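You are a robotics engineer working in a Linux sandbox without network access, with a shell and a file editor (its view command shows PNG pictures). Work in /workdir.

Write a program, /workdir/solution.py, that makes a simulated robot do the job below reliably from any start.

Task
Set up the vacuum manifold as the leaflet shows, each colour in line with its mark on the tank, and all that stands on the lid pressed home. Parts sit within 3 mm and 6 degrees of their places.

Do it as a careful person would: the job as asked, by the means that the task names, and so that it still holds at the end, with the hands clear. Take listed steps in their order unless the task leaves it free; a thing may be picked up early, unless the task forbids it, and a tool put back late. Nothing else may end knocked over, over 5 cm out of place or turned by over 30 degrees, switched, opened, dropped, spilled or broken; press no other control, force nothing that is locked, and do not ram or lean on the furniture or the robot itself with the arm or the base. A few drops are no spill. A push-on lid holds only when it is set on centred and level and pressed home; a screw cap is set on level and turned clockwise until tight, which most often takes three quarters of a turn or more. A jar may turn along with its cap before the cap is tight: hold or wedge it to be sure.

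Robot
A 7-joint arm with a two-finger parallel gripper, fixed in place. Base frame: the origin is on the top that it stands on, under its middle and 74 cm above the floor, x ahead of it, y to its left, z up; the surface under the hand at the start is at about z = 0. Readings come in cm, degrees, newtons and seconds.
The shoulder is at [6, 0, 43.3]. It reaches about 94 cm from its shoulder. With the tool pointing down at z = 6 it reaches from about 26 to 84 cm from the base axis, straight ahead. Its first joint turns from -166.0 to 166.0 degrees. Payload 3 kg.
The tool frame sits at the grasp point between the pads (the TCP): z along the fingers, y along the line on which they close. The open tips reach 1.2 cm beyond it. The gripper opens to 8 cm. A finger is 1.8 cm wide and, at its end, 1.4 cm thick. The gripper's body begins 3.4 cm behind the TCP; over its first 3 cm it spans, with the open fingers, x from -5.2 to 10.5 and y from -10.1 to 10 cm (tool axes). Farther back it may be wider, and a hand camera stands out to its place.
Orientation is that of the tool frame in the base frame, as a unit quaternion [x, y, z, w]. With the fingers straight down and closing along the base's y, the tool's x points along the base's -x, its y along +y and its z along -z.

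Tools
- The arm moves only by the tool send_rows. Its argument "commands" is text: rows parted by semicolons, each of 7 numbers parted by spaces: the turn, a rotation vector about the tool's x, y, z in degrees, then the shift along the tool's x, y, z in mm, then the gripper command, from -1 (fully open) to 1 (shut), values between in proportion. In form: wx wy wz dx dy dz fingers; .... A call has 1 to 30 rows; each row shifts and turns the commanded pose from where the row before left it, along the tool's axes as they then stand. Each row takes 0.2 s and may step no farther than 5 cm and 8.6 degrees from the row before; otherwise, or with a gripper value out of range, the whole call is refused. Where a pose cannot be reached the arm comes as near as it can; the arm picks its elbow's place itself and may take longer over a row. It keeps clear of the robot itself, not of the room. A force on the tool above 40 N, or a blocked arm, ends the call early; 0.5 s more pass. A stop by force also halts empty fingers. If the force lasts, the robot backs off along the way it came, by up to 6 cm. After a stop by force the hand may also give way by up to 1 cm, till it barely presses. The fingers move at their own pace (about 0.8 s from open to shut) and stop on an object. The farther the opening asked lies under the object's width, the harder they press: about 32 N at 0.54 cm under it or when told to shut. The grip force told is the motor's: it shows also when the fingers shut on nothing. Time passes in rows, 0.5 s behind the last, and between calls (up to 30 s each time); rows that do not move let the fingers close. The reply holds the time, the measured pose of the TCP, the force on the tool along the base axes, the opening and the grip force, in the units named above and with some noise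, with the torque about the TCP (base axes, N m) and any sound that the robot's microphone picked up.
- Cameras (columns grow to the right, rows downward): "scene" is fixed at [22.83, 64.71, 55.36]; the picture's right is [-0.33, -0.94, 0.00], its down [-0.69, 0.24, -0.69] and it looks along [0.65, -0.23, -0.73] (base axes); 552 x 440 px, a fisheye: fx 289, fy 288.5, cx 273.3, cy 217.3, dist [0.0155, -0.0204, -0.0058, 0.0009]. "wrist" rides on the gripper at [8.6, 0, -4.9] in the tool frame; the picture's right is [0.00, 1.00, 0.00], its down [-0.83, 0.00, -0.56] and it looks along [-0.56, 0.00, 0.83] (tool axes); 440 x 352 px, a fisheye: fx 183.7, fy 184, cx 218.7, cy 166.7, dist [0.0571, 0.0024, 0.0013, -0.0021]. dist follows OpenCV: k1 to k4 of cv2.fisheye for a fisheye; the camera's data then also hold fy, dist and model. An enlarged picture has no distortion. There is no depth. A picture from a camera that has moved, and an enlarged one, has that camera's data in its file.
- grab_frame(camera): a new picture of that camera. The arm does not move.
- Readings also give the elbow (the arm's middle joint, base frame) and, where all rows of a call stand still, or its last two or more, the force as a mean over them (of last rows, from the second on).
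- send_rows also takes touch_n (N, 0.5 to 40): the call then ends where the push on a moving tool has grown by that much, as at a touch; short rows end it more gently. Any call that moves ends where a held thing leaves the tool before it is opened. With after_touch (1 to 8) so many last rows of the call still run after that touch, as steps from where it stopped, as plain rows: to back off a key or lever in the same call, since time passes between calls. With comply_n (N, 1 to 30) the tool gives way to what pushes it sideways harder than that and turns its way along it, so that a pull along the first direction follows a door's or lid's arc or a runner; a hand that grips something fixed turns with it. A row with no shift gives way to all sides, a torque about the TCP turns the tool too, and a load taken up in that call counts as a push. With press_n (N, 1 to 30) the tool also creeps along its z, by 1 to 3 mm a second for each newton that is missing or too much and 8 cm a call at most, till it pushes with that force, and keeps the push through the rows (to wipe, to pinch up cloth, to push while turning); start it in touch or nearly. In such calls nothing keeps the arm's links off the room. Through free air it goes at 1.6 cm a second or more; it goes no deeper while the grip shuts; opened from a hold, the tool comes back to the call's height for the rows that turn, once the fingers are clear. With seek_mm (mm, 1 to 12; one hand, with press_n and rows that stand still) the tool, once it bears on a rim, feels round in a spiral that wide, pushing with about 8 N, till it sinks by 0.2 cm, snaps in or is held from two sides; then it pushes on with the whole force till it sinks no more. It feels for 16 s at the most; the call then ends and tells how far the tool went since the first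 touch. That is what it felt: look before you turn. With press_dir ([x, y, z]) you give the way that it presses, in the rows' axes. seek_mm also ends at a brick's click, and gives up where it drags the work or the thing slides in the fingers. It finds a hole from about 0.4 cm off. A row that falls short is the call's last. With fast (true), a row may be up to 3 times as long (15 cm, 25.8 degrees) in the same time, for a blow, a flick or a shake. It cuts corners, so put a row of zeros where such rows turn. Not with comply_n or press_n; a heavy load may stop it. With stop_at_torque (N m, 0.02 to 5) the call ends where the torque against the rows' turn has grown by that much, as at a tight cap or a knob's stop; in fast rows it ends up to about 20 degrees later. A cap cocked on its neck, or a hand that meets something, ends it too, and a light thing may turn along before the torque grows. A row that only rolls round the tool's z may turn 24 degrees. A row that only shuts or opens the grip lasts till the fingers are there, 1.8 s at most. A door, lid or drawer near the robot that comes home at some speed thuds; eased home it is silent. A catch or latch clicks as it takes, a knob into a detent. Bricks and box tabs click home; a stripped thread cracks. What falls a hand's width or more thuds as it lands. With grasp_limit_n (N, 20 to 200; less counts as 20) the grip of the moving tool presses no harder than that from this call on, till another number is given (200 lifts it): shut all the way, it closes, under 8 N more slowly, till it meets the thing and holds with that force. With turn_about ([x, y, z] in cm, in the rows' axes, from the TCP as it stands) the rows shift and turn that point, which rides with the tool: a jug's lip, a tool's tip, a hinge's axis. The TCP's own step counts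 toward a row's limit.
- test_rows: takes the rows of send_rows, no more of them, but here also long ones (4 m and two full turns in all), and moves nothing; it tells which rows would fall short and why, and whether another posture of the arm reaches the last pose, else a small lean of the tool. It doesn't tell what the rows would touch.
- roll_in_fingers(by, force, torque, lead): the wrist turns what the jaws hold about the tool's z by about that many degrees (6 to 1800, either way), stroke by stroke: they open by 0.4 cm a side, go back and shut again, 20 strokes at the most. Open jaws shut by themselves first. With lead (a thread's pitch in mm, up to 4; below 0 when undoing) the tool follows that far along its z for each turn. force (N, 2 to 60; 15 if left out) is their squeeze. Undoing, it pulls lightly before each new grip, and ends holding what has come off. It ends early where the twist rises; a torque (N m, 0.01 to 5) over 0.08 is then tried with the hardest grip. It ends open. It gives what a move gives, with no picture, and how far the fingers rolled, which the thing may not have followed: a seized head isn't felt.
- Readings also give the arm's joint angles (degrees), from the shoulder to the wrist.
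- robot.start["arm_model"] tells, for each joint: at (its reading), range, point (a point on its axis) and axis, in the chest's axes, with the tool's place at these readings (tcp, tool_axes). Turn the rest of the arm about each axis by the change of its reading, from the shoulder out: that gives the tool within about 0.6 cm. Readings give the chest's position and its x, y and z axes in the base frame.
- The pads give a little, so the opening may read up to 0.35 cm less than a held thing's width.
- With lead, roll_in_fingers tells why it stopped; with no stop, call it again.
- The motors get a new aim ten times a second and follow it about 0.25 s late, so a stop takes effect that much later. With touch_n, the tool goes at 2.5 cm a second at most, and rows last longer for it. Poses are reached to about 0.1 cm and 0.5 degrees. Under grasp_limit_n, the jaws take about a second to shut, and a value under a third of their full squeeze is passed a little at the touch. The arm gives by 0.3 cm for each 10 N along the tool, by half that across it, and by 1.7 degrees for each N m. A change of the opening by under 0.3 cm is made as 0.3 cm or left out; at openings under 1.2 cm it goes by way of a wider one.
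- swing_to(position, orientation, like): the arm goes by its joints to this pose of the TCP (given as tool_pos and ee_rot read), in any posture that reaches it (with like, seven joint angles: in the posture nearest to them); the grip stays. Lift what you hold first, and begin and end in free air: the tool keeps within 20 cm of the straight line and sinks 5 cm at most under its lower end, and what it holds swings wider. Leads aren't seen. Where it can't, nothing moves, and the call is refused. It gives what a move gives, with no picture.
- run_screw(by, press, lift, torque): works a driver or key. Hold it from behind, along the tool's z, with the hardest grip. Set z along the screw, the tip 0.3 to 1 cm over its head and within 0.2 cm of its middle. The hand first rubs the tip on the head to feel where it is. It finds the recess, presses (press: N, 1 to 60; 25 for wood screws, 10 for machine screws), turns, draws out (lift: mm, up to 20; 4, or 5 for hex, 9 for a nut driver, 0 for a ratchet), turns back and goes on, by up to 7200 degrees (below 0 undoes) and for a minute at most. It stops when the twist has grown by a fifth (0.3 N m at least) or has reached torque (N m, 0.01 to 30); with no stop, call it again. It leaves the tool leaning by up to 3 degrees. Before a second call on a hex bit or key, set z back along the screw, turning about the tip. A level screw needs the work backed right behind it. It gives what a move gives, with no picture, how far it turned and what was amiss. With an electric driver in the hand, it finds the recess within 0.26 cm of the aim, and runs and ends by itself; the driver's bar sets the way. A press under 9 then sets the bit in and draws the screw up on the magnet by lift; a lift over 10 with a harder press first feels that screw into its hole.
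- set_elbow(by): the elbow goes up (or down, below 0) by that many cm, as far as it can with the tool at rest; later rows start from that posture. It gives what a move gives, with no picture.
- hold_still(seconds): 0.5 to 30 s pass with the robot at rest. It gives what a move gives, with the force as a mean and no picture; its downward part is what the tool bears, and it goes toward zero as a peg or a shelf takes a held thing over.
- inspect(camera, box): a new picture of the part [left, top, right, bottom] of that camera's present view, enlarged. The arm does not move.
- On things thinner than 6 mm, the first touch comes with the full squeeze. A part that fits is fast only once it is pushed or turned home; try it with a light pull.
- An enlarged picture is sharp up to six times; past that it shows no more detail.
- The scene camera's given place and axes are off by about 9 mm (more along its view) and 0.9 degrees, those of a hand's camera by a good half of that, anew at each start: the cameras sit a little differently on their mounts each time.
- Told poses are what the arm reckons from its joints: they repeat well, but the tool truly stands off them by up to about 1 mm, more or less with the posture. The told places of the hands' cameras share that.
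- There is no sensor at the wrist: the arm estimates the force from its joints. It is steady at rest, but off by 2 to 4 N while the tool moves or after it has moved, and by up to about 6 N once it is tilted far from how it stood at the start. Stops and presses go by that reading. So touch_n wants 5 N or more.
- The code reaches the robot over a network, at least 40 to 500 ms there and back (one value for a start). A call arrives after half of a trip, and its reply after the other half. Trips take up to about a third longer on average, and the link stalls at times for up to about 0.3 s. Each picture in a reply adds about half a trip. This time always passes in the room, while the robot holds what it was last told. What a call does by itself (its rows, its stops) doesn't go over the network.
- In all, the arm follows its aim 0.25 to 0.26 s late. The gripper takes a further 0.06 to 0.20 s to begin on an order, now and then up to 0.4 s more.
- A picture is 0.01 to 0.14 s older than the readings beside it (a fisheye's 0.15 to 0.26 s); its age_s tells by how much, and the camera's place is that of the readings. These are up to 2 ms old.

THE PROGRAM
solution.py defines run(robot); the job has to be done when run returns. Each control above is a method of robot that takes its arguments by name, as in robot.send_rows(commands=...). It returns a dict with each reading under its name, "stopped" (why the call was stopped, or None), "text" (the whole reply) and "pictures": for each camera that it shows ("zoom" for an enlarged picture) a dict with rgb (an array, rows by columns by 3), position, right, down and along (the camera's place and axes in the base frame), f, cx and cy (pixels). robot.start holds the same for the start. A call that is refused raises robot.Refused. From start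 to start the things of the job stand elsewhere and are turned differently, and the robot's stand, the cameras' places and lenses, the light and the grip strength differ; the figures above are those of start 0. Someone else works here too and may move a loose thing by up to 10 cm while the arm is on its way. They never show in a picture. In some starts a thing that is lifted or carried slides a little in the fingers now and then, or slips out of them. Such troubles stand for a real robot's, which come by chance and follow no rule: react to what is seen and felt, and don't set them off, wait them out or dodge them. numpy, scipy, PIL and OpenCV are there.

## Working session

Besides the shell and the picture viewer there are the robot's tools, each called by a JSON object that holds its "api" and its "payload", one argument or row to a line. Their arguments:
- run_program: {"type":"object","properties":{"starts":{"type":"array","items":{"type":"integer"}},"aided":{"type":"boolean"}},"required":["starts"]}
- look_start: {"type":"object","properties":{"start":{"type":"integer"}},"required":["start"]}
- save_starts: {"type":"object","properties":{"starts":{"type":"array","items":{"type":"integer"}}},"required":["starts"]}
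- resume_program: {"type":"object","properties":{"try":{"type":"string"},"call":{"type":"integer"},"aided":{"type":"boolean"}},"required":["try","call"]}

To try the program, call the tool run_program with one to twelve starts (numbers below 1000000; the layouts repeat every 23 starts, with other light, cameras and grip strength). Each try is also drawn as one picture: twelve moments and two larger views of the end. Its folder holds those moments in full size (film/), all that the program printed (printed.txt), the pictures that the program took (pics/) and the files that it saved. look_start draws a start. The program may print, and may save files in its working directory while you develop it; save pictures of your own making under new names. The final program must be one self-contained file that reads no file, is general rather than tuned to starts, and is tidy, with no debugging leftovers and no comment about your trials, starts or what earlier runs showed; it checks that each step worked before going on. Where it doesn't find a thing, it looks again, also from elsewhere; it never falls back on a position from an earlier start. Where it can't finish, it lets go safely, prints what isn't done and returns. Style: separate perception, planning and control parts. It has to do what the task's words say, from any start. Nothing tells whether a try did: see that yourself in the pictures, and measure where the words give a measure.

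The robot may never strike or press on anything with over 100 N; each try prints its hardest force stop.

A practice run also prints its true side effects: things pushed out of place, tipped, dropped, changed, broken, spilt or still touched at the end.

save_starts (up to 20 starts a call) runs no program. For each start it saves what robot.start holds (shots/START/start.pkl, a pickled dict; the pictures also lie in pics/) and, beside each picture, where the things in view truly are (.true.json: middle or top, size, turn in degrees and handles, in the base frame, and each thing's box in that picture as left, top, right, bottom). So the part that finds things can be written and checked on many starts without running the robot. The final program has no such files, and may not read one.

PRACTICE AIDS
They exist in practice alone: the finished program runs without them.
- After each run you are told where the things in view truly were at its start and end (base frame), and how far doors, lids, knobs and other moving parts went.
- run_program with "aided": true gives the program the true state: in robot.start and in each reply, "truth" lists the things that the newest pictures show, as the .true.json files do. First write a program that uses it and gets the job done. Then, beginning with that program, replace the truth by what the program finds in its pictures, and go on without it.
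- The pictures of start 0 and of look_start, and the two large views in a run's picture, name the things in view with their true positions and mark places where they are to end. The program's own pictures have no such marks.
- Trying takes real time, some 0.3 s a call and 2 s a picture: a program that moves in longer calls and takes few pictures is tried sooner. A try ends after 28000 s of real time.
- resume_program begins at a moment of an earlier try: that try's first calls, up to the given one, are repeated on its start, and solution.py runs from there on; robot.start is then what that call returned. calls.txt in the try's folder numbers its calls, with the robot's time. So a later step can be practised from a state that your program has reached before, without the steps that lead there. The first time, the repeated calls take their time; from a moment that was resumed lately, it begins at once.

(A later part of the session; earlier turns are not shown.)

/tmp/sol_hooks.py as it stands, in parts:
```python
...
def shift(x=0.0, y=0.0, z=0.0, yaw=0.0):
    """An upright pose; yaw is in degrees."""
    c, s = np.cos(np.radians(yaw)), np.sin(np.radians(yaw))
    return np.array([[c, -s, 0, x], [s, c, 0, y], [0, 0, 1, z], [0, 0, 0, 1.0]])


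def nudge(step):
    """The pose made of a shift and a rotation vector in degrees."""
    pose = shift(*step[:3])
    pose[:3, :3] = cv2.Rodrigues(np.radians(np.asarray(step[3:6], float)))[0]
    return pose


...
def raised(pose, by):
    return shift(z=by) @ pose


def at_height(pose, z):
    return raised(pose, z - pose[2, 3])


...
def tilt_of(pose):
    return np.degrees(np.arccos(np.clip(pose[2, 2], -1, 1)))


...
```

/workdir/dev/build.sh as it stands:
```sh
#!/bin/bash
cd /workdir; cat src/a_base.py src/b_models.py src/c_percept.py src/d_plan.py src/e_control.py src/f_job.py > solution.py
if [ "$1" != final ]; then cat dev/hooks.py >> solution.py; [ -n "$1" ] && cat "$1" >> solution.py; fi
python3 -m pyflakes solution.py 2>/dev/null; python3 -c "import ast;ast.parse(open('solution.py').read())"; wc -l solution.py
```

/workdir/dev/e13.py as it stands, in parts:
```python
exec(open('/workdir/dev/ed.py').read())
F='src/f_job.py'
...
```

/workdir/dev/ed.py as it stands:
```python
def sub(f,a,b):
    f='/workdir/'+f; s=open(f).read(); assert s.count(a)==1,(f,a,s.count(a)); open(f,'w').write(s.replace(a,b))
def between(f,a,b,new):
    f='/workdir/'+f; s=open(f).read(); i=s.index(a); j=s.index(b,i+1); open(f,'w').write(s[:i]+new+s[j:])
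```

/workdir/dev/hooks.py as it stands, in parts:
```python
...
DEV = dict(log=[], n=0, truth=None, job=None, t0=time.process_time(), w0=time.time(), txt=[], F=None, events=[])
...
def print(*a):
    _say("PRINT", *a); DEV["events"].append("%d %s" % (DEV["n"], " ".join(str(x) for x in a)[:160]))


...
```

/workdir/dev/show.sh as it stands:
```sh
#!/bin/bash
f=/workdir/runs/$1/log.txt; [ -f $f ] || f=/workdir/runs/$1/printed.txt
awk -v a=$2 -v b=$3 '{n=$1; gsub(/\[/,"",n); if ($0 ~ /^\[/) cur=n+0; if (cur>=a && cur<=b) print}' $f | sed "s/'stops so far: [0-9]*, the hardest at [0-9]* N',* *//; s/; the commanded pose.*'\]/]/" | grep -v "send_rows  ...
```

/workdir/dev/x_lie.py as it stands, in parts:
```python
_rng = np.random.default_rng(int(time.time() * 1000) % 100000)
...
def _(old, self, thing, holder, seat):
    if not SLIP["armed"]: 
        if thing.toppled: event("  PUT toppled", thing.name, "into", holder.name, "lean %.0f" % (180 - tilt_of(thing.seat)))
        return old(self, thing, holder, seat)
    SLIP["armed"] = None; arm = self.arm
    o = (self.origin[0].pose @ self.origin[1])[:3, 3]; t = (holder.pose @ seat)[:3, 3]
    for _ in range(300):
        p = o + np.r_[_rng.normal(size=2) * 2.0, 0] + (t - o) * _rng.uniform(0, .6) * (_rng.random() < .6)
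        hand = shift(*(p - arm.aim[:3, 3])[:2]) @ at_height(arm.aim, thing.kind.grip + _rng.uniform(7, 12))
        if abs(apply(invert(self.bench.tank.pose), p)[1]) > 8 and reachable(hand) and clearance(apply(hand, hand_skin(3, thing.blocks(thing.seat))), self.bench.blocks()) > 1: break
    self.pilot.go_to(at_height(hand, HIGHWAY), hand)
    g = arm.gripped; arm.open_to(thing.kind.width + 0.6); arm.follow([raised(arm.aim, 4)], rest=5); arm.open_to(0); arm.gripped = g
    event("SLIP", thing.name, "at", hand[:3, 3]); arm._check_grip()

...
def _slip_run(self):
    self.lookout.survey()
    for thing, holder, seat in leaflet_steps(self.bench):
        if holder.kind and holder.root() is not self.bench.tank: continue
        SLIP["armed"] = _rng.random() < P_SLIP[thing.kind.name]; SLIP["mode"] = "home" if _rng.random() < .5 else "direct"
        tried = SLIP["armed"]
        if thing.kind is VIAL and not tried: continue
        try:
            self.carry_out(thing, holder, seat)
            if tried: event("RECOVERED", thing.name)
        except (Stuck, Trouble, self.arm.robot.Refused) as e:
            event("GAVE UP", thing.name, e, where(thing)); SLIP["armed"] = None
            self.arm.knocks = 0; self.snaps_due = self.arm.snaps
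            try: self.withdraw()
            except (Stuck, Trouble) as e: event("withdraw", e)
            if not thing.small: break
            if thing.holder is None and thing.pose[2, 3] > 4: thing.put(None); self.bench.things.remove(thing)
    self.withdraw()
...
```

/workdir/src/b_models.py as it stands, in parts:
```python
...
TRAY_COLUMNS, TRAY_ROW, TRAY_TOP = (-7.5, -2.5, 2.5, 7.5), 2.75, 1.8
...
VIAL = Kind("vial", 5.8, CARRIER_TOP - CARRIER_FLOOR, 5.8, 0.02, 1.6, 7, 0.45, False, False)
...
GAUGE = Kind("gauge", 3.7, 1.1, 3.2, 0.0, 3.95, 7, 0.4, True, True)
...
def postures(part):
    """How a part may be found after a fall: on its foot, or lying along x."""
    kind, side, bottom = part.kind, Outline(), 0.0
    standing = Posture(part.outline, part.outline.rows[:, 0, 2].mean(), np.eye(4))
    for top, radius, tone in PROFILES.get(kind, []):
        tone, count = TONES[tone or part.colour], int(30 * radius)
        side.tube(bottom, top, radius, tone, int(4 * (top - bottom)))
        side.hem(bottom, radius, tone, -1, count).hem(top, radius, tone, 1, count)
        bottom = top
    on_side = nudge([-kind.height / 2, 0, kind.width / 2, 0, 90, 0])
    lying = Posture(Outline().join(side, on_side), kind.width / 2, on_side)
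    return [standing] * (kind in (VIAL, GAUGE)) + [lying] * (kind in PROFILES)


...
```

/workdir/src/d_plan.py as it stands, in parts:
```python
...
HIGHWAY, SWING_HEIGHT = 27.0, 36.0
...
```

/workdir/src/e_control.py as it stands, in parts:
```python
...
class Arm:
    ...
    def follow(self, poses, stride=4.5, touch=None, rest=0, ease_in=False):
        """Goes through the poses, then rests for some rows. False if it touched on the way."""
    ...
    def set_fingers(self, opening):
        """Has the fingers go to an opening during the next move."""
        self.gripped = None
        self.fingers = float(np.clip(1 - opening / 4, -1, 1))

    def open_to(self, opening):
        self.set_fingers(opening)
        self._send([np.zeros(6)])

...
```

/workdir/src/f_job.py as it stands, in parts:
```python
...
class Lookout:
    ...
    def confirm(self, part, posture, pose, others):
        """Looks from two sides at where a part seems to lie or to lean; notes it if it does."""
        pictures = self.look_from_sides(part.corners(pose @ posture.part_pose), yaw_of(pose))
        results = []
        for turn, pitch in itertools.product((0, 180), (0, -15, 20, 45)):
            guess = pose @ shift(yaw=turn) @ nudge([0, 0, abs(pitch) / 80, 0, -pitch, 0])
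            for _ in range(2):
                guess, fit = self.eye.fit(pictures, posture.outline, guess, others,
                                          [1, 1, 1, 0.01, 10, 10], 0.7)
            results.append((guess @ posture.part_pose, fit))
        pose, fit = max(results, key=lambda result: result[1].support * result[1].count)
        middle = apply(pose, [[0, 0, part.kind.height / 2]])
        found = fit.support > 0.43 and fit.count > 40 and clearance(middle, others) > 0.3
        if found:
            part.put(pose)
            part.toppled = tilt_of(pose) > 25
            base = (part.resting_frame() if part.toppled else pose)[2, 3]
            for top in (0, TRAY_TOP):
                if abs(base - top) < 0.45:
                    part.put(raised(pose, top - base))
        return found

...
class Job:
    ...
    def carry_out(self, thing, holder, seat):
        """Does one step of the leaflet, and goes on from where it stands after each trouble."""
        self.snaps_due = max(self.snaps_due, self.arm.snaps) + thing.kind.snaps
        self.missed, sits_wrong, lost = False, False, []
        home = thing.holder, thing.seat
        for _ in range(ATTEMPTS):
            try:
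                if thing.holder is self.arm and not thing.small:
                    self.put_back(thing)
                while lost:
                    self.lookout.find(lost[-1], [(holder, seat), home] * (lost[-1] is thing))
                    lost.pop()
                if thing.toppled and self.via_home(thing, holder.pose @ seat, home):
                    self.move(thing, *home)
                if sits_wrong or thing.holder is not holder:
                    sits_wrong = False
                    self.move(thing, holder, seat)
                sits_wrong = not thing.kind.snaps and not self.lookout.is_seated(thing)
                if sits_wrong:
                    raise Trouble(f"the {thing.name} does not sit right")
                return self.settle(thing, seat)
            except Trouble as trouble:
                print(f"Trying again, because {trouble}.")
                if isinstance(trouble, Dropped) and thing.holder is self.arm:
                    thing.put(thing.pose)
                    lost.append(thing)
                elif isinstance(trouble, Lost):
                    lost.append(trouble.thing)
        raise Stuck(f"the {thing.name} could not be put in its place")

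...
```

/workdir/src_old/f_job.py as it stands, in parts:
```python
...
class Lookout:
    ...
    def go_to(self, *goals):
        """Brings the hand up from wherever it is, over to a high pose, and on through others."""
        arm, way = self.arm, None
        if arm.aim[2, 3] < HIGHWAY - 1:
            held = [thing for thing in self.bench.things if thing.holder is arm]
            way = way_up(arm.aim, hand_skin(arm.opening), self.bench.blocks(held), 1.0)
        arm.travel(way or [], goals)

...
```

```bash
cd /workdir; for d in runs/032_*; do echo "== $d"; cut -c1-200 $d/events.txt; done
```

```text
== runs/032_start1
45 stopped in row 2: the force on the tool passed its limit at 40 N (the  [-58.1, 39.6, -26.2, 161.7, -45.3, -12.4, 4.7]
45 Trying again, because the arm was stopped in row 2: the force on the tool passed its limit at 40 N (the readings are from after the stop).
57 stopped in row 1: the force on the tool passed its limit at 40 N (the  [-57.7, 40.1, -27.3, 161.1, -49.5, -12.7, 8.6]
110 heard: thud [-50.2, 27.4, 6.0, 131.3, -7.8, 21.5, -27.3]
112 SLIP stopper at [ 44.03 -35.91  14.12]
112 Trying again, because it slipped out of the fingers.
117 not right stopper  0.88 n 410 [-0.01  0.03  0.02  0.    0.   -0.14]
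147 GAVE UP stopper the stopper has fallen and is nowhere to be seen [([44.1, -36.0, 1.3], 0, 123.0)]
160 SLIP stopper at [ 40.69 -23.31  13.43]
160 Trying again, because it slipped out of the fingers.
165 not right stopper  0.89 n 472 [-0.03  0.06  0.04  0.    0.   -0.05]
196 GAVE UP stopper the stopper has fallen and is nowhere to be seen [([44.1, -36.0, 1.3], 0, 123.0)]
208 SLIP red tap at [ 60.41 -39.33  14.07]
208 Trying again, because it slipped out of the fingers.
215 not right red tap  0.78 n 569 [ 0.03  0.01  0.04 -0.    0.    0.  ]
229   FOUND red tap [ 62.07 -36.07   1.42] went [1.39 3.12] tilt 114 calls 14 err (array([-0.07, -0.03, -0.22]), 114)
e 1902, in via_home
    return not self.planner.spots(thing, target)
               ~~~~~~~~~~~~~~~~~~^^^^^^^^^^^^^^^
  File "solution.py", line 1126, in spots
    skin, others = hand_skin(part.kind.width + OPENING_TO_TAKE, [WRIST]), self.round_about(part)
                                                                          ~~~~~~~~~~~~~~~~^^^^^^
  File "solution.py", line 1090, in round_about
    + [BEHIND_TANK.placed(self.bench.tank.pose)] * thing.toppled)
      ~~~~~~~~~~~~~~~~~~~~~~~~~~~~~~~~~~~~~~~~~~~^~~~~~~~~~~~~~~
TypeError: can't multiply sequence by non-int of type 'numpy.bool'

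== runs/032_start13
51 SLIP red vial at [47.79 39.2  13.37]
51 Trying again, because it slipped out of the fingers.
57 not right red vial  0.89 n 201 [ 0.   -0.02  0.03 -0.    0.    0.08]
63 not right red vial  0.84 n 605 [-0.01 -0.01  0.02  0.   -0.   -0.09]
75   FOUND red vial [49.68 35.87  1.14] went [ 1.9  -3.31] tilt 83 calls 12 err (array([-0.08,  0.03, -0.04]), 84)
e 1902, in via_home
    return not self.planner.spots(thing, target)
               ~~~~~~~~~~~~~~~~~~^^^^^^^^^^^^^^^
  File "solution.py", line 1126, in spots
    skin, others = hand_skin(part.kind.width + OPENING_TO_TAKE, [WRIST]), self.round_about(part)
                                                                          ~~~~~~~~~~~~~~~~^^^^^^
  File "solution.py", line 1090, in round_about
    + [BEHIND_TANK.placed(self.bench.tank.pose)] * thing.toppled)
      ~~~~~~~~~~~~~~~~~~~~~~~~~~~~~~~~~~~~~~~~~~~^~~~~~~~~~~~~~~
TypeError: can't multiply sequence by non-int of type 'numpy.bool'

== runs/032_start18
49 heard: thud [-40.6, 38.4, 9.4, 104.0, -9.2, 38.4, 11.3]
51 SLIP blue vial at [ 61.2  -34.04  17.2 ]
51 Trying again, because it slipped out of the fingers.
58 not right blue vial  0.83 n 629 [ 0.01  0.02  0.09 -0.    0.    0.06]
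107   FOUND blue vial [ 61.13 -34.63   2.9 ] went [-0.06 -0.68] tilt 1 calls 49 err (array([-0.03,  0.73,  1.8 ]), 0)
f, *a, **k: f(old, self, *a, **k))
                                             ~^^^^^^^^^^^^^^^^^^^^
  File "solution.py", line 2058, in _
    g = old(self, thing, *a, **k)
  File "solution.py", line 1119, in grasp
    for in_thing in self.holds(thing, target, keyed)[:40]:
                    ~~~~~~~~~~^^^^^^^^^^^^^^^^^^^^^^
  File "solution.py", line 1094, in holds
    skin = hand_skin(thing.kind.width + OPENING_TO_TAKE, [WRIST] * thing.toppled)
                                                         ~~~~~~~~^~~~~~~~~~~~~~~
TypeError: can't multiply sequence by non-int of type 'numpy.bool'

== runs/032_start21
99 heard: thud [48.7, 22.2, 9.2, 143.5, -14.8, 15.1, 3.4]
101 SLIP stopper at [28.44 39.87 13.79]
101 Trying again, because it slipped out of the fingers.
108 not right stopper  0.83 n 396 [ 0.03  0.05  0.01  0.    0.   -0.02]
118   FOUND stopper [27.63 41.88  0.63] went [-0.88  2.13] tilt 90 calls 10 err (array([-0.03,  0.12,  0.07]), 90)
e 1902, in via_home
    return not self.planner.spots(thing, target)
               ~~~~~~~~~~~~~~~~~~^^^^^^^^^^^^^^^
  File "solution.py", line 1126, in spots
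    skin, others = hand_skin(part.kind.width + OPENING_TO_TAKE, [WRIST]), self.round_about(part)
                                                                          ~~~~~~~~~~~~~~~~^^^^^^
  File "solution.py", line 1090, in round_about
    + [BEHIND_TANK.placed(self.bench.tank.pose)] * thing.toppled)
      ~~~~~~~~~~~~~~~~~~~~~~~~~~~~~~~~~~~~~~~~~~~^~~~~~~~~~~~~~~
TypeError: can't multiply sequence by non-int of type 'numpy.bool'

== runs/032_start4
51 heard: thud [46.6, 27.4, -4.4, 122.8, 4.2, 29.9, 19.3]
53 SLIP green vial at [48.26 38.11 17.65]
53 Trying again, because it slipped out of the fingers.
58 not right green vial  0.83 n 523 [ 0.02 -0.03  0.03 -0.    0.   -0.02]
104   FOUND green vial [48.22 38.04  2.9 ] went [-0.    0.02] tilt 0 calls 46 err (array([-0.02, -0.04,  0.  ]), 0)
f, *a, **k: f(old, self, *a, **k))
                                             ~^^^^^^^^^^^^^^^^^^^^
  File "solution.py", line 2058, in _
    g = old(self, thing, *a, **k)
  File "solution.py", line 1119, in grasp
    for in_thing in self.holds(thing, target, keyed)[:40]:
                    ~~~~~~~~~~^^^^^^^^^^^^^^^^^^^^^^
  File "solution.py", line 1094, in holds
    skin = hand_skin(thing.kind.width + OPENING_TO_TAKE, [WRIST] * thing.toppled)
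                                                         ~~~~~~~~^~~~~~~~~~~~~~~
TypeError: can't multiply sequence by non-int of type 'numpy.bool'

== runs/032_start9
53 SLIP yellow vial at [69.4   8.69 13.84]
53 Trying again, because it slipped out of the fingers.
60 not right yellow vial  0.85 n 413 [ 0.02 -0.02  0.04 -0.    0.    0.  ]
103   FOUND yellow vial [69.88  8.31  2.9 ] went [ 0.42 -0.36] tilt 1 calls 43 err (array([-0.38,  0.39,  1.8 ]), 0)
f, *a, **k: f(old, self, *a, **k))
                                             ~^^^^^^^^^^^^^^^^^^^^
  File "solution.py", line 2058, in _
    g = old(self, thing, *a, **k)
  File "solution.py", line 1119, in grasp
    for in_thing in self.holds(thing, target, keyed)[:40]:
                    ~~~~~~~~~~^^^^^^^^^^^^^^^^^^^^^^
  File "solution.py", line 1094, in holds
    skin = hand_skin(thing.kind.width + OPENING_TO_TAKE, [WRIST] * thing.toppled)
                                                         ~~~~~~~~^~~~~~~~~~~~~~~
TypeError: can't multiply sequence by non-int of type 'numpy.bool'
```

```bash
cd /workdir; dev/show.sh 032_start1 38 62 230; sed -n 42,60p runs/032_start1/calls.txt | cut -c1-260; grep -l "passed its limit" runs/02[4-9]*/events.txt runs/03*/events.txt | while read f; do echo $f; grep "passed its limit" $f | grep -v Trying | cut -c1-140; done
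```

```text
[39 68]    fit stands_right carrier sup 0.87 n 177 [-0.07 -0.14  0.08  0.04 -0.17  0.28]
[39 68]    TRUE seated carrier [-0.08  0.09  0.02] yaw 0.5 tilt 0/0.0
[39 68] GRASP lid [ 24.26 -83.65   3.42 -42.94 -12.  ] ways 16 18
[42 78]    fit locate lid sup 0.75 n 202 [ 0.   -0.02 -0.04 -0.    0.   -0.02]
[45 84]       ~  ['stopped in row 2: the force on the tool passed its limit at 40 N (the readings are from after the stop)'] [8.64, -24.11, 3.38] F [2.2, 2.1, -0.9] op 2.47
[45 84] EVENT stopped in row 2: the force on the tool passed its limit at 40 N (the  [-58.1, 39.6, -26.2, 161.7, -45.3, -12.4, 4.7]
[45 84] PRINT Trying again, because the arm was stopped in row 2: the force on the tool passed its limit at 40 N (the readings are from after the stop).
[52 116] GRASP lid [ 24.25 -83.62   3.38 -42.89 -12.  ] ways 16 17
[55 124]    fit locate lid sup 0.77 n 203 [ 0.04 -0.02 -0.05  0.   -0.   -0.54]
[57 129]       ~  ['stopped in row 1: the force on the tool passed its limit at 40 N (the readings are from after the stop)'] [8.63, -24.1, 3.39] F [0.3, 0.3, -1.5] op 2.45
[57 129] EVENT stopped in row 1: the force on the tool passed its limit at 40 N (the  [-57.7, 40.1, -27.3, 161.1, -49.5, -12.7, 8.6]
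[60 137] SWING [-65.7, -4.9, -15.6, 149.8, -14.9, 44.1, -36.3] [-74.2, -4.9, -7.0, 150.0, -13.9, 43.9, -37.0] [0.03 0.05 0.02] None
[62 142]    fit locate tank sup 0.92 n 86 [-0.03  0.02  0.01  0.   -0.    0.03]
42 77.7 s inspect
43 81.4 s send_rows
44 82.8 s send_rows
45 84.0 s send_rows
46 89.7 s send_rows
47 91.5 s send_rows
48 98.2 s send_rows
49 105.7 s send_rows
50 112.4 s send_rows
51 114.3 s send_rows
52 115.5 s send_rows
53 120.0 s send_rows
54 123.5 s send_rows
55 123.7 s inspect
56 127.5 s send_rows
57 129.0 s send_rows
58 134.0 s send_rows
59 135.8 s send_rows
60 137.0 s swing_to
runs/024_start45/events.txt
129 stopped in row 2: the force on the tool passed its limit at 40 N (the  [-36.1, 46.4, -33.4, 163.0, -53.4, -26.4, -151.3]
runs/029_start49/events.txt
137 stopped in row 1: the force on the tool passed its limit at 40 N (the  [-2.5, 39.3, -27.4, 162.4, -55.4, -5.1, 14.7]
runs/029_start51/events.txt
315 stopped in row 3: the force on the tool passed its limit at 40 N (the  [28.9, 29.6, 1.7, 125.1, -2.1, 25.3, -0.1]
runs/031_start57/events.txt
271 stopped in row 4: the force on the tool passed its limit at 40 N (the  [-13.0, 29.3, 4.8, 125.8, -5.9, 25.0, -1.3]
runs/032_start1/events.txt
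45 stopped in row 2: the force on the tool passed its limit at 40 N (the  [-58.1, 39.6, -26.2, 161.7, -45.3, -12.4, 4.7]
57 stopped in row 1: the force on the tool passed its limit at 40 N (the  [-57.7, 40.1, -27.3, 161.1, -49.5, -12.7, 8.6]
```

```bash
cd /workdir; cat > solution.py <<'EOF'
import numpy as np
def run(robot):
    def show(tag, r):
        print(tag, r["tool_pos"], "F", r["wrist_force"], "T", r["torque"], r["opening"], r["joint angles"], r["elbow"], r["stopped"])
    show("start", robot.start)
    robot.grab_frame(camera="scene"); robot.grab_frame(camera="wrist")
    show("still", robot.hold_still(seconds=1))
    for f in (0.2, 0.3, 0.36, 0.42, 0.5, 1):
        show("close %s" % f, robot.send_rows(commands="0 0 0 0 0 0 %s" % f))
        show("still", robot.hold_still(seconds=1))
    for k in range(8):
        show("up", robot.send_rows(commands="0 0 0 -0.2 0 -1 1"))
    robot.inspect(camera="scene", box=[0, 150, 330, 440])
EOF
```

```text
(no output)
```

{"api": "resume_program", "payload": {
  "try": "032_start1",
  "call": 43,
  "aided": true
}}

```text
start 1: the program ran to its end; ended at 110 s after 24 calls; force stops 1, the hardest at 40 N; side effects: spe lid is still touched; picture: runs/033_start1/film.png
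truly, at the start (base frame, cm): manifold tank middle [35.3, -40.5, 4.3], turned 132.0 degrees; vial carrier middle [57.8, -62.8, 3.2], turned 132.0 degrees; manifold lid middle [8.7, -24.1, 1.9], turned 139.0 degrees; red vial middle [54.3, -40.8, 3.3], turned 120.0 degrees; yellow vial middle [59.2, -49.5, 3.3], turned 120.0 degrees; green vial middle [51.8, -36.5, 3.3], turned 120.0 degrees; blue vial middle [56.8, -45.2, 3.3], turned 120.0 degrees; red tap middle [61.8, -42.3, 2.9], turned 120.0 degrees; red cartridge middle [32.7, -17.5, 4.3], turned 124.0 degrees; yellow tap middle [56.9, -33.6, 2.9], turned 120.0 degrees; yellow cartridge middle [38.3, -25.8, 4.3], turned 124.0 degrees; green tap middle [64.3, -46.7, 2.9], turned 120.0 degrees; green cartridge middle [35.5, -21.6, 4.3], turned 124.0 degrees; blue tap middle [59.3, -38.0, 2.9], turned 120.0 degrees; blue cartridge middle [41.1, -29.9, 4.3], turned 124.0 degrees; black stopper middle [45.7, -26.8, 2.3], turned 124.0 degrees
truly, at the end (base frame, cm): manifold tank middle [35.3, -40.5, 4.3], turned 132.0 degrees; vial carrier middle [36.1, -41.3, 4.4], turned 133.0 degrees; manifold lid middle [8.8, -24.4, 2.5], turned 139.0 degrees; red vial middle [54.3, -40.8, 3.3], turned 120.0 degrees; yellow vial middle [59.2, -49.5, 3.3], turned 120.0 degrees; green vial middle [51.8, -36.5, 3.3], turned 120.0 degrees; blue vial middle [56.8, -45.2, 3.3], turned 120.0 degrees; red tap middle [61.8, -42.3, 2.9], turned 120.0 degrees; red cartridge middle [32.7, -17.5, 4.3], turned 124.0 degrees; yellow tap middle [56.9, -33.6, 2.9], turned 120.0 degrees; yellow cartridge middle [38.3, -25.8, 4.3], turned 124.0 degrees; green tap middle [64.3, -46.7, 2.9], turned 120.0 degrees; green cartridge middle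 [35.5, -21.6, 4.3], turned 124.0 degrees; blue tap middle [59.3, -38.0, 2.9], turned 120.0 degrees; blue cartridge middle [41.1, -29.9, 4.3], turned 124.0 degrees; black stopper middle [45.7, -26.8, 2.3], turned 124.0 degrees
[16.59, -23.91, 62.9] None
close 0.36 [8.65, -24.15, 3.38] F [2.4, 0.4, -0.6] T [0.04, -0.03, 0.16] 2.49 [-58.0, 39.7, -26.3, 161.7, -45.3, -12.6, 4.8] [16.59, -23.91, 62.9] None
still [8.65, -24.15, 3.38] F [2.4, 0.5, -0.7] T [0.03, -0.04, 0.16] 2.49 [-58.0, 39.7, -26.3, 161.7, -45.3, -12.6, 4.8] [16.59, -23.91, 62.9] None
close 0.42 [8.64, -24.13, 3.4] F [1.9, -0.2, 1.8] T [-0.13, -0.11, 0.05] 2.47 [-58.2, 39.6, -26.2, 161.7, -45.4, -12.4, 4.7] [16.48, -23.9, 62.91] None
still [8.63, -24.16, 3.37] F [1.5, 1.0, -2.9] T [-0.05, -0.11, -0.07] 2.47 [-58.0, 39.7, -26.3, 161.7, -45.3, -12.6, 4.8] [16.6, -23.89, 62.91] None
close 0.5 [8.65, -24.15, 3.38] F [1.6, 0.5, -0.8] T [-0.2, 0.05, -0.02] 2.47 [-57.8, 39.8, -26.4, 161.7, -45.2, -12.8, 4.8] [16.7, -23.9, 62.91] None
still [8.62, -24.13, 3.39] F [2.7, 1.5, 0.2] T [-0.28, 0.09, 0.0] 2.47 [-57.9, 39.7, -26.4, 161.8, -45.2, -12.7, 4.7] [16.6, -23.92, 62.91] None
close 1 [8.61, -24.13, 3.38] F [2.4, 1.0, -1.1] T [-0.1, 0.07, 0.0] 2.45 [-58.0, 39.8, -26.4, 161.7, -45.3, -12.8, 4.7] [16.6, -23.92, 62.91] None
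still [8.61, -24.15, 3.34] F [0.5, 2.6, 27.6] T [-0.34, -0.11, 0.06] 2.45 [-58.0, 39.9, -26.4, 161.7, -45.2, -12.9, 4.7] [16.7, -23.9, 62.81] the force on the tool passed its limit at 40 N (the readings are from after the stop); the commanded pose is now the measured one
up [8.59, -24.14, 3.37] F [2.6, -0.1, -1.0] T [0.02, 0.02, 0.19] 2.45 [-58.0, 39.8, -26.4, 161.7, -45.3, -12.7, 4.7] [16.6, -23.89, 62.91] None
up [8.68, -24.2, 3.45] F [3.0, -0.4, -0.9] T [0.02, 0.01, -0.08] 2.45 [-58.2, 39.3, -26.2, 161.7, -45.3, -12.2, 4.8] [16.51, -23.8, 63.0] None
up [8.67, -24.21, 3.61] F [3.6, 0.1, -3.5] T [-0.15, 0.21, -0.04] 2.45 [-58.3, 39.0, -26.2, 161.9, -45.4, -12.0, 4.7] [16.4, -23.7, 63.2] None
up [8.74, -24.28, 3.63] F [3.7, 1.6, -4.9] T [-0.41, 0.15, -0.1] 2.45 [-58.4, 38.8, -26.0, 161.8, -45.5, -11.8, 4.7] [16.31, -23.71, 63.3] None
up [8.72, -24.28, 3.75] F [1.3, 0.9, -5.2] T [-0.38, -0.05, -0.12] 2.45 [-58.5, 38.5, -26.0, 162.0, -45.6, -11.6, 4.7] [16.2, -23.61, 63.4] None
up [8.79, -24.28, 3.81] F [0.6, -0.1, -2.9] T [-0.06, -0.26, -0.14] 2.45 [-58.6, 38.2, -25.9, 162.0, -45.6, -11.3, 4.7] [16.09, -23.48, 63.59] None
up [8.77, -24.28, 3.97] F [2.1, 0.5, -3.5] T [-0.24, -0.07, -0.16] 2.45 [-58.7, 37.9, -26.0, 162.2, -45.7, -11.1, 4.6] [15.98, -23.5, 63.71] None
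up [8.84, -24.34, 3.95] F [1.6, 1.0, -3.7] T [-0.36, -0.16, -0.12] 2.45 [-58.8, 37.8, -25.8, 162.1, -45.7, -10.9, 4.7] [16.0, -23.42, 63.69] None
```

```bash
cd /workdir; head -7 runs/033_start1/printed.txt | cut -c1-200; ls runs/033_start1/pics | tail -6
```

```text
start [8.66, -24.14, 3.38] F [2.5, 0.7, -0.7] T [-0.03, -0.03, 0.11] 3.67 [-58.0, 39.7, -26.3, 161.7, -45.3, -12.6, 4.8] [16.59, -23.91, 62.9] None
still [8.66, -24.15, 3.39] F [2.5, 0.8, -0.6] T [-0.04, -0.03, 0.11] 3.67 [-57.9, 39.7, -26.3, 161.7, -45.3, -12.6, 4.8] [16.59, -23.91, 62.9] None
close 0.2 [8.66, -24.15, 3.38] F [2.4, 0.8, -0.6] T [-0.04, -0.04, 0.1] 3.17 [-57.9, 39.7, -26.3, 161.7, -45.2, -12.6, 4.8] [16.59, -23.91, 62.9] None
still [8.66, -24.15, 3.39] F [2.4, 0.9, -0.6] T [-0.04, -0.03, 0.11] 3.17 [-57.9, 39.7, -26.3, 161.7, -45.2, -12.6, 4.8] [16.59, -23.91, 62.9] None
close 0.3 [8.65, -24.15, 3.38] F [2.4, 0.9, -0.7] T [-0.05, -0.04, 0.11] 2.77 [-57.9, 39.7, -26.3, 161.7, -45.2, -12.6, 4.8] [16.59, -23.91, 62.9] None
still [8.66, -24.15, 3.38] F [2.3, 0.8, -0.7] T [-0.04, -0.05, 0.1] 2.77 [-57.9, 39.7, -26.3, 161.7, -45.2, -12.6, 4.8] [16.59, -23.91, 62.9] None
close 0.36 [8.65, -24.15, 3.38] F [2.4, 0.4, -0.6] T [0.04, -0.03, 0.16] 2.49 [-58.0, 39.7, -26.3, 161.7, -45.3, -12.6, 4.8] [16.59, -23.91, 62.9] None
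058_scene.json
058_scene.png
059_wrist.json
059_wrist.png
085_zoom.json
085_zoom.png
```

View /workdir/runs/033_start1/film.png

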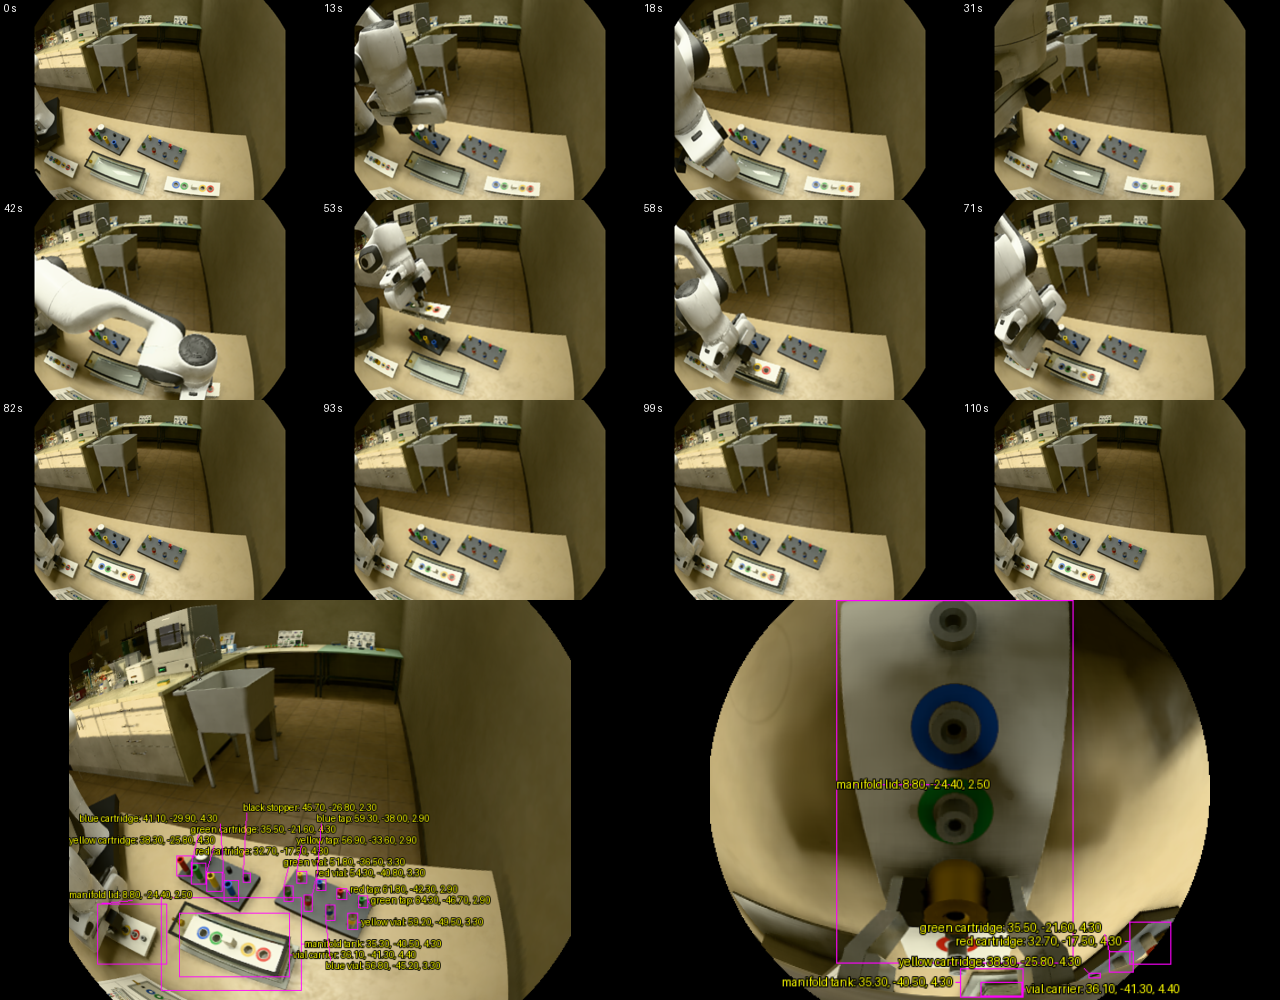

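```bash
cd /workdir; cat > /tmp/e.py <<'EOF'
exec(open('/workdir/dev/ed.py').read())
sub('src/f_job.py','part.toppled = tilt_of(pose) > 25','part.toppled = bool(tilt_of(pose) > 25)')
sub('src/f_job.py','''        for turn, pitch in itertools.product((0, 180), (0, -15, 20, 45)):
            guess = pose @ shift(yaw=turn) @ nudge([0, 0, abs(pitch) / 80, 0, -pitch, 0])
''','''        for top, turn, pitch in itertools.product((0, TRAY_TOP), (0, 180), (0, -15, 20, 45)):
            guess = (at_height(pose, top) @ shift(yaw=turn)
                     @ nudge([0, 0, abs(pitch) / 80, 0, -pitch, 0]))
''')
sub('src/f_job.py','''        self.missed, sits_wrong, lost = False, False, []
''','''        self.arm.knocks, self.missed, sits_wrong, lost = 0, False, False, []
''')
sub('src/b_models.py','return [standing] * (kind in (VIAL, GAUGE)) + [lying]','return [standing] + [lying]')
s=open('/workdir/dev/x_lie.py').read()
s=s.replace('''    self.pilot.go_to(at_height(hand, HIGHWAY), hand)
    g = arm.gripped; arm.open_to(thing.kind.width + 0.6); arm.follow([raised(arm.aim, 4)], rest=5)''','''    d = np.r_[(t - o)[:2] / np.linalg.norm((t - o)[:2]), 0] @ shift(yaw=_rng.uniform(-70, 70))[:3, :3] * _rng.uniform(.3, 1.5)
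    hand = at_height(hand, max(hand[2, 3], _rng.uniform(12, 24))); first = shift(*-2 * d) @ hand
    self.pilot.go_to(at_height(first, HIGHWAY), first)
    g = arm.gripped; arm.set_fingers(thing.kind.width + 0.6); arm.follow([shift(*2 * d + [0, 0, 1]) @ hand], stride=np.linalg.norm(d) * 1.1, rest=8); arm.follow([raised(arm.aim, 4)], rest=5)''')
s=s.replace("        except (Stuck, Trouble, self.arm.robot.Refused) as e:\n","        except Exception as e:\n            if not isinstance(e, (Stuck, Trouble)): DEV['events'].append(traceback.format_exc()[-500:])\n")
open('/workdir/dev/x_lie.py','w').write(s)
EOF
python3 /tmp/e.py; dev/build.sh dev/x_lie.py; grep -n "toppled" src/*.py | grep "\*"
```

```text
2217 solution.py
src/d_plan.py:246:                + [BEHIND_TANK.placed(self.bench.tank.pose)] * thing.toppled)
src/d_plan.py:250:        skin = hand_skin(thing.kind.width + OPENING_TO_TAKE, [WRIST] * thing.toppled)
```

{"api": "run_program", "payload": {
  "starts": [2,4,9,13,18,21],
  "aided": true
}}

```text
start 2: the program ran to its end; ended at 1703 s after 750 calls; force stops 0; side effects: none; picture: runs/034_start2/film.png
truly, at the start (base frame, cm): manifold tank middle [51.0, -13.7, 4.3], turned 180.0 degrees; vial carrier middle [78.5, -14.5, 3.2], turned 154.0 degrees; manifold lid middle [19.6, -18.5, 1.9], turned 175.0 degrees; red vial middle [68.2, -1.6, 3.3], turned -171.0 degrees; yellow vial middle [78.1, 0.0, 3.3], turned -171.0 degrees; green vial middle [63.3, -2.4, 3.3], turned -171.0 degrees; blue vial middle [73.2, -0.8, 3.3], turned -171.0 degrees; red tap middle [72.2, 4.9, 2.9], turned -171.0 degrees; red cartridge middle [26.4, 1.1, 4.3], turned 163.0 degrees; yellow tap middle [62.4, 3.3, 2.9], turned -171.0 degrees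; yellow cartridge middle [36.0, -1.8, 4.3], turned 163.0 degrees; green tap middle [77.2, 5.7, 2.9], turned -171.0 degrees; green cartridge middle [31.2, -0.4, 4.3], turned 163.0 degrees; blue tap middle [67.3, 4.1, 2.9], turned -171.0 degrees; blue cartridge middle [40.8, -3.2, 4.3], turned 163.0 degrees; black stopper middle [42.4, 2.1, 2.3], turned 163.0 degrees
truly, at the end (base frame, cm): manifold tank middle [51.0, -13.7, 4.3], turned 180.0 degrees; vial carrier middle [52.1, -13.7, 4.4], turned 180.0 degrees; manifold lid middle [52.1, -13.6, 9.9], turned 180.0 degrees; red vial middle [68.2, -1.6, 3.3], turned -171.0 degrees; yellow vial middle [77.6, 0.9, 4.7], turned -170.0 degrees; green vial middle [63.3, -2.4, 3.3], turned -171.0 degrees; blue vial middle [73.2, -0.8, 3.3], turned -171.0 degrees; red tap middle [72.6, -9.2, 0.7], turned -101.0 degrees; red cartridge middle [26.4, 1.1, 4.3], turned 163.0 degrees; yellow tap middle [55.7, -13.3, 11.7], turned 180.0 degrees; yellow cartridge middle [37.1, -6.3, 1.6], turned 173.0 degrees; green tap middle [79.1, -16.0, 1.0], turned -92.0 degrees; green cartridge middle [31.2, -0.4, 4.3], turned 163.0 degrees; blue tap middle [58.3, -1.9, 0.7], turned -16.0 degrees; blue cartridge middle [40.8, -3.2, 4.3], turned 163.0 degrees; black stopper middle [62.1, -13.6, 11.1], turned -85.0 degrees
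snaps 4 events 81

start 4: the program ran to its end; ended at 1938 s after 911 calls; force stops 0; side effects: spe tap red on the floor; picture: runs/034_start4/film.png
truly, at the start (base frame, cm): manifold tank middle [50.1, 25.1, 4.3], turned -130.0 degrees; vial carrier middle [70.1, 46.1, 3.2], turned -135.0 degrees; manifold lid middle [30.2, 0.6, 1.9], turned -138.0 degrees; red vial middle [51.4, 49.0, 3.3], turned -161.0 degrees; yellow vial middle [60.8, 52.3, 3.3], turned -161.0 degrees; green vial middle [46.7, 47.4, 3.3], turned -161.0 degrees; blue vial middle [56.1, 50.7, 3.3], turned -161.0 degrees; red tap middle [54.2, 56.2, 2.9], turned -161.0 degrees; red cartridge middle [23.6, 16.5, 4.3], turned -130.0 degrees; yellow tap middle [44.8, 52.9, 2.9], turned -161.0 degrees; yellow cartridge middle [30.0, 24.2, 4.3], turned -130.0 degrees; green tap middle [58.9, 57.8, 2.9], turned -161.0 degrees; green cartridge middle [26.8, 20.3, 4.3], turned -130.0 degrees; blue tap middle [49.5, 54.5, 2.9], turned -161.0 degrees; blue cartridge middle [33.3, 28.0, 4.3], turned -130.0 degrees; black stopper middle [29.0, 31.5, 2.3], turned -130.0 degrees
truly, at the end (base frame, cm): manifold tank middle [50.1, 25.1, 4.3], turned -130.0 degrees; vial carrier middle [50.7, 25.9, 4.4], turned -129.0 degrees; manifold lid middle [50.7, 26.0, 9.9], turned -130.0 degrees; red vial middle [51.4, 49.0, 3.3], turned -161.0 degrees; yellow vial middle [60.8, 52.3, 3.3], turned -161.0 degrees; blue vial middle [56.1, 50.7, 3.3], turned -161.0 degrees; red cartridge middle [23.6, 16.5, 4.3], turned -130.0 degrees; yellow tap middle [52.7, 29.0, 11.7], turned -130.0 degrees; yellow cartridge middle [44.1, 30.4, 0.9], turned -67.0 degrees; green tap middle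 [47.8, 51.9, 2.5], turned -105.0 degrees; green cartridge middle [26.8, 20.3, 4.3], turned -130.0 degrees; blue tap middle [46.1, 21.0, 11.7], turned -128.0 degrees; blue cartridge middle [46.3, 20.8, 16.1], turned -61.0 degrees; black stopper middle [57.0, 33.7, 11.1], turned -60.0 degrees; black stopper middle [44.3, 18.3, 11.1], turned -46.0 degrees; vacuum gauge middle [50.7, 26.0, 12.6], turned -129.0 degrees
snaps 6 events 85

start 9: the program ran to its end; ended at 3012 s after 1578 calls; force stops 0; side effects: none; picture: runs/034_start9/film.png
truly, at the start (base frame, cm): manifold tank middle [51.8, -6.4, 4.3], turned -173.0 degrees; vial carrier middle [82.0, -6.2, 3.2], turned 159.0 degrees; manifold lid middle [22.7, -12.4, 1.9], turned 166.0 degrees; red vial middle [67.5, 10.2, 3.3], turned -176.0 degrees; yellow vial middle [77.4, 11.0, 3.3], turned -176.0 degrees; green vial middle [62.5, 9.9, 3.3], turned -176.0 degrees; blue vial middle [72.5, 10.6, 3.3], turned -176.0 degrees; red tap middle [72.0, 16.4, 2.9], turned -176.0 degrees; red cartridge middle [30.0, 10.0, 4.3], turned 161.0 degrees; yellow tap middle [62.1, 15.6, 2.9], turned -176.0 degrees; yellow cartridge middle [39.4, 6.7, 4.3], turned 161.0 degrees; green tap middle [77.0, 16.7, 2.9], turned -176.0 degrees; green cartridge middle [34.7, 8.4, 4.3], turned 161.0 degrees; blue tap middle [67.0, 16.0, 2.9], turned -176.0 degrees; blue cartridge middle [44.1, 5.1, 4.3], turned 161.0 degrees; black stopper middle [46.0, 10.2, 2.3], turned 161.0 degrees
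truly, at the end (base frame, cm): manifold tank middle [51.9, -6.4, 4.3], turned -173.0 degrees; vial carrier middle [53.0, -6.3, 4.4], turned -173.0 degrees; manifold lid middle [53.0, -6.4, 9.9], turned -173.0 degrees; red vial middle [67.5, 10.2, 3.3], turned -176.0 degrees; yellow vial middle [77.4, 11.0, 3.3], turned -176.0 degrees; blue vial middle [72.5, 10.6, 3.3], turned -176.0 degrees; red tap middle [71.3, 12.3, 2.5], turned -33.0 degrees; red cartridge middle [30.0, 10.0, 4.3], turned 161.0 degrees; yellow tap middle [56.6, -5.7, 11.7], turned -172.0 degrees; yellow cartridge middle [81.3, -3.6, 0.8], turned -136.0 degrees; green tap middle [48.5, -10.1, 10.3], turned -31.0 degrees; green cartridge middle [37.5, 7.0, 2.6], turned -114.0 degrees; blue tap middle [46.7, -7.0, 12.5], turned -49.0 degrees; blue cartridge middle [44.1, 5.0, 4.3], turned 162.0 degrees; black stopper middle [42.0, 9.1, 3.1], turned -63.0 degrees; black stopper middle [47.0, 16.8, 1.3], turned 90.0 degrees
snaps 2 events 228

start 13: the program ran to its end; ended at 102 s after 62 calls; force stops 0; side effects: none; picture: runs/034_start13/film.png
truly, at the start (base frame, cm): manifold tank middle [48.8, 23.9, 4.3], turned -135.0 degrees; vial carrier middle [69.8, 46.3, 3.2], turned -129.0 degrees; manifold lid middle [29.3, 3.2, 1.9], turned -137.0 degrees; red vial middle [49.0, 43.2, 3.3], turned -147.0 degrees; yellow vial middle [57.4, 48.6, 3.3], turned -147.0 degrees; green vial middle [44.8, 40.5, 3.3], turned -147.0 degrees; blue vial middle [53.2, 45.9, 3.3], turned -147.0 degrees; red tap middle [50.0, 50.8, 2.9], turned -147.0 degrees; red cartridge middle [22.5, 17.3, 4.3], turned -145.0 degrees; yellow tap middle [41.6, 45.4, 2.9], turned -147.0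 degrees; yellow cartridge middle [30.7, 23.0, 4.3], turned -145.0 degrees; green tap middle [54.2, 53.5, 2.9], turned -147.0 degrees; green cartridge middle [26.6, 20.2, 4.3], turned -145.0 degrees; blue tap middle [45.8, 48.1, 2.9], turned -147.0 degrees; blue cartridge middle [34.8, 25.9, 4.3], turned -145.0 degrees; black stopper middle [31.6, 30.4, 2.3], turned -145.0 degrees
truly, at the end (base frame, cm): manifold tank middle [48.8, 23.9, 4.3], turned -135.0 degrees; vial carrier middle [48.0, 36.2, 4.1], turned -153.0 degrees; manifold lid middle [29.3, 3.2, 1.9], turned -137.0 degrees; red vial middle [48.7, 43.5, 3.4], turned -146.0 degrees; yellow vial middle [57.4, 48.6, 3.3], turned -147.0 degrees; green vial middle [44.8, 40.6, 3.3], turned -148.0 degrees; blue vial middle [52.1, 47.4, 2.9], turned -149.0 degrees; red tap middle [50.0, 50.8, 2.9], turned -147.0 degrees; red cartridge middle [22.5, 17.3, 4.3], turned -145.0 degrees; yellow tap middle [41.6, 45.4, 2.9], turned -147.0 degrees; yellow cartridge middle [30.7, 23.0, 4.3], turned -145.0 degrees; green tap middle [54.2, 53.5, 2.9], turned -147.0 degrees; green cartridge middle [26.6, 20.2, 4.3], turned -145.0 degrees; blue tap middle [45.8, 48.1, 2.9], turned -147.0 degrees; blue cartridge middle [34.8, 25.9, 4.3], turned -145.0 degrees; black stopper middle [31.6, 30.4, 2.3], turned -145.0 degrees
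snaps 0 events 5

start 18: the program ran to its end; ended at 1713 s after 840 calls; force stops 0; side effects: none; picture: runs/034_start18/film.png
truly, at the start (base frame, cm): manifold tank middle [39.9, -37.3, 4.3], turned 130.0 degrees; vial carrier middle [63.2, -58.0, 3.2], turned 133.0 degrees; manifold lid middle [17.0, -21.2, 1.9], turned 133.0 degrees; red vial middle [58.5, -33.7, 3.3], turned 143.0 degrees; yellow vial middle [66.5, -39.7, 3.3], turned 143.0 degrees; green vial middle [54.5, -30.7, 3.3], turned 143.0 degrees; blue vial middle [62.5, -36.7, 3.3], turned 143.0 degrees; red tap middle [66.0, -32.1, 2.9], turned 143.0 degrees; red cartridge middle [38.8, -8.5, 4.3], turned 104.0 degrees; yellow tap middle [58.0, -26.1, 2.9], turned 143.0 degrees; yellow cartridge middle [41.1, -18.2, 4.3], turned 104.0 degrees; green tap middle [70.0, -35.1, 2.9], turned 143.0 degrees; green cartridge middle [40.0, -13.3, 4.3], turned 104.0 degrees; blue tap middle [62.0, -29.1, 2.9], turned 143.0 degrees; blue cartridge middle [42.3, -23.1, 4.3], turned 104.0 degrees; black stopper middle [47.7, -21.8, 2.3], turned 104.0 degrees
truly, at the end (base frame, cm): manifold tank middle [39.9, -37.3, 4.3], turned 130.0 degrees; vial carrier middle [40.6, -38.2, 4.4], turned 129.0 degrees; manifold lid middle [40.6, -38.0, 9.9], turned 130.0 degrees; red vial middle [58.5, -33.7, 3.3], turned 143.0 degrees; green vial middle [54.5, -30.7, 3.3], turned 143.0 degrees; blue vial middle [63.6, -35.0, 4.7], turned 143.0 degrees; red tap middle [45.1, -43.0, 11.7], turned 130.0 degrees; red cartridge middle [44.9, -43.2, 16.1], turned 129.0 degrees; yellow tap middle [57.2, -21.0, 0.7], turned -174.0 degrees; yellow cartridge middle [41.1, -18.2, 4.3],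 turned 104.0 degrees; green tap middle [64.1, -31.8, 2.8], turned 132.0 degrees; green cartridge middle [40.0, -13.3, 4.3], turned 104.0 degrees; blue tap middle [49.1, -35.1, 1.1], turned 142.0 degrees; blue cartridge middle [42.3, -23.1, 4.3], turned 104.0 degrees; black stopper middle [46.9, -45.7, 11.1], turned 84.0 degrees; black stopper middle [34.2, -30.3, 11.1], turned 6.0 degrees
snaps 5 events 122

start 21: the program ran to its end; ended at 1588 s after 729 calls; force stops 0; side effects: spe stop on the floor; picture: runs/034_start21/film.png
truly, at the start (base frame, cm): manifold tank middle [43.8, 32.4, 4.3], turned -143.0 degrees; vial carrier middle [63.4, 51.5, 3.2], turned -142.0 degrees; manifold lid middle [26.5, 7.5, 1.9], turned -115.0 degrees; red vial middle [44.9, 56.3, 3.3], turned -161.0 degrees; yellow vial middle [54.4, 59.5, 3.3], turned -161.0 degrees; green vial middle [40.2, 54.6, 3.3], turned -161.0 degrees; blue vial middle [49.7, 57.9, 3.3], turned -161.0 degrees; red tap middle [47.8, 63.4, 2.9], turned -161.0 degrees; red cartridge middle [13.3, 28.8, 4.3], turned -157.0 degrees; yellow tap middle [38.3, 60.1, 2.9], turned -161.0 degrees; yellow cartridge middle [22.5, 32.7, 4.3], turned -157.0 degrees; green tap middle [52.5, 65.0, 2.9], turned -161.0 degrees; green cartridge middle [17.9, 30.8, 4.3], turned -157.0 degrees; blue tap middle [43.1, 61.7, 2.9], turned -161.0 degrees; blue cartridge middle [27.1, 34.7, 4.3], turned -157.0 degrees; black stopper middle [25.0, 39.7, 2.3], turned -157.0 degrees
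truly, at the end (base frame, cm): manifold tank middle [43.8, 32.4, 4.3], turned -143.0 degrees; vial carrier middle [44.7, 33.0, 4.4], turned -143.0 degrees; manifold lid middle [44.5, 32.9, 9.9], turned -143.0 degrees; red vial middle [44.9, 56.3, 3.3], turned -161.0 degrees; yellow vial middle [54.4, 59.5, 3.3], turned -161.0 degrees; green vial middle [40.2, 54.6, 3.3], turned -161.0 degrees; blue vial middle [49.7, 57.9, 3.3], turned -161.0 degrees; red tap middle [35.0, 44.0, 1.0], turned -120.0 degrees; red cartridge middle [13.3, 28.8, 4.3], turned -157.0 degrees; yellow tap middle [63.0, 52.1, 1.0], turned 1.0 degrees; yellow cartridge middle [22.5, 32.7, 4.3], turned -157.0 degrees; green tap middle [22.9, 16.0, 1.0], turned 120.0 degrees; green cartridge middle [17.9, 30.8, 4.3], turned -157.0 degrees; blue tap middle [42.1, 64.7, 1.2], turned -167.0 degrees; blue cartridge middle [27.1, 34.7, 4.3], turned -157.0 degrees; black stopper middle [36.5, 27.0, 11.1], turned 139.0 degrees
snaps 2 events 75
```

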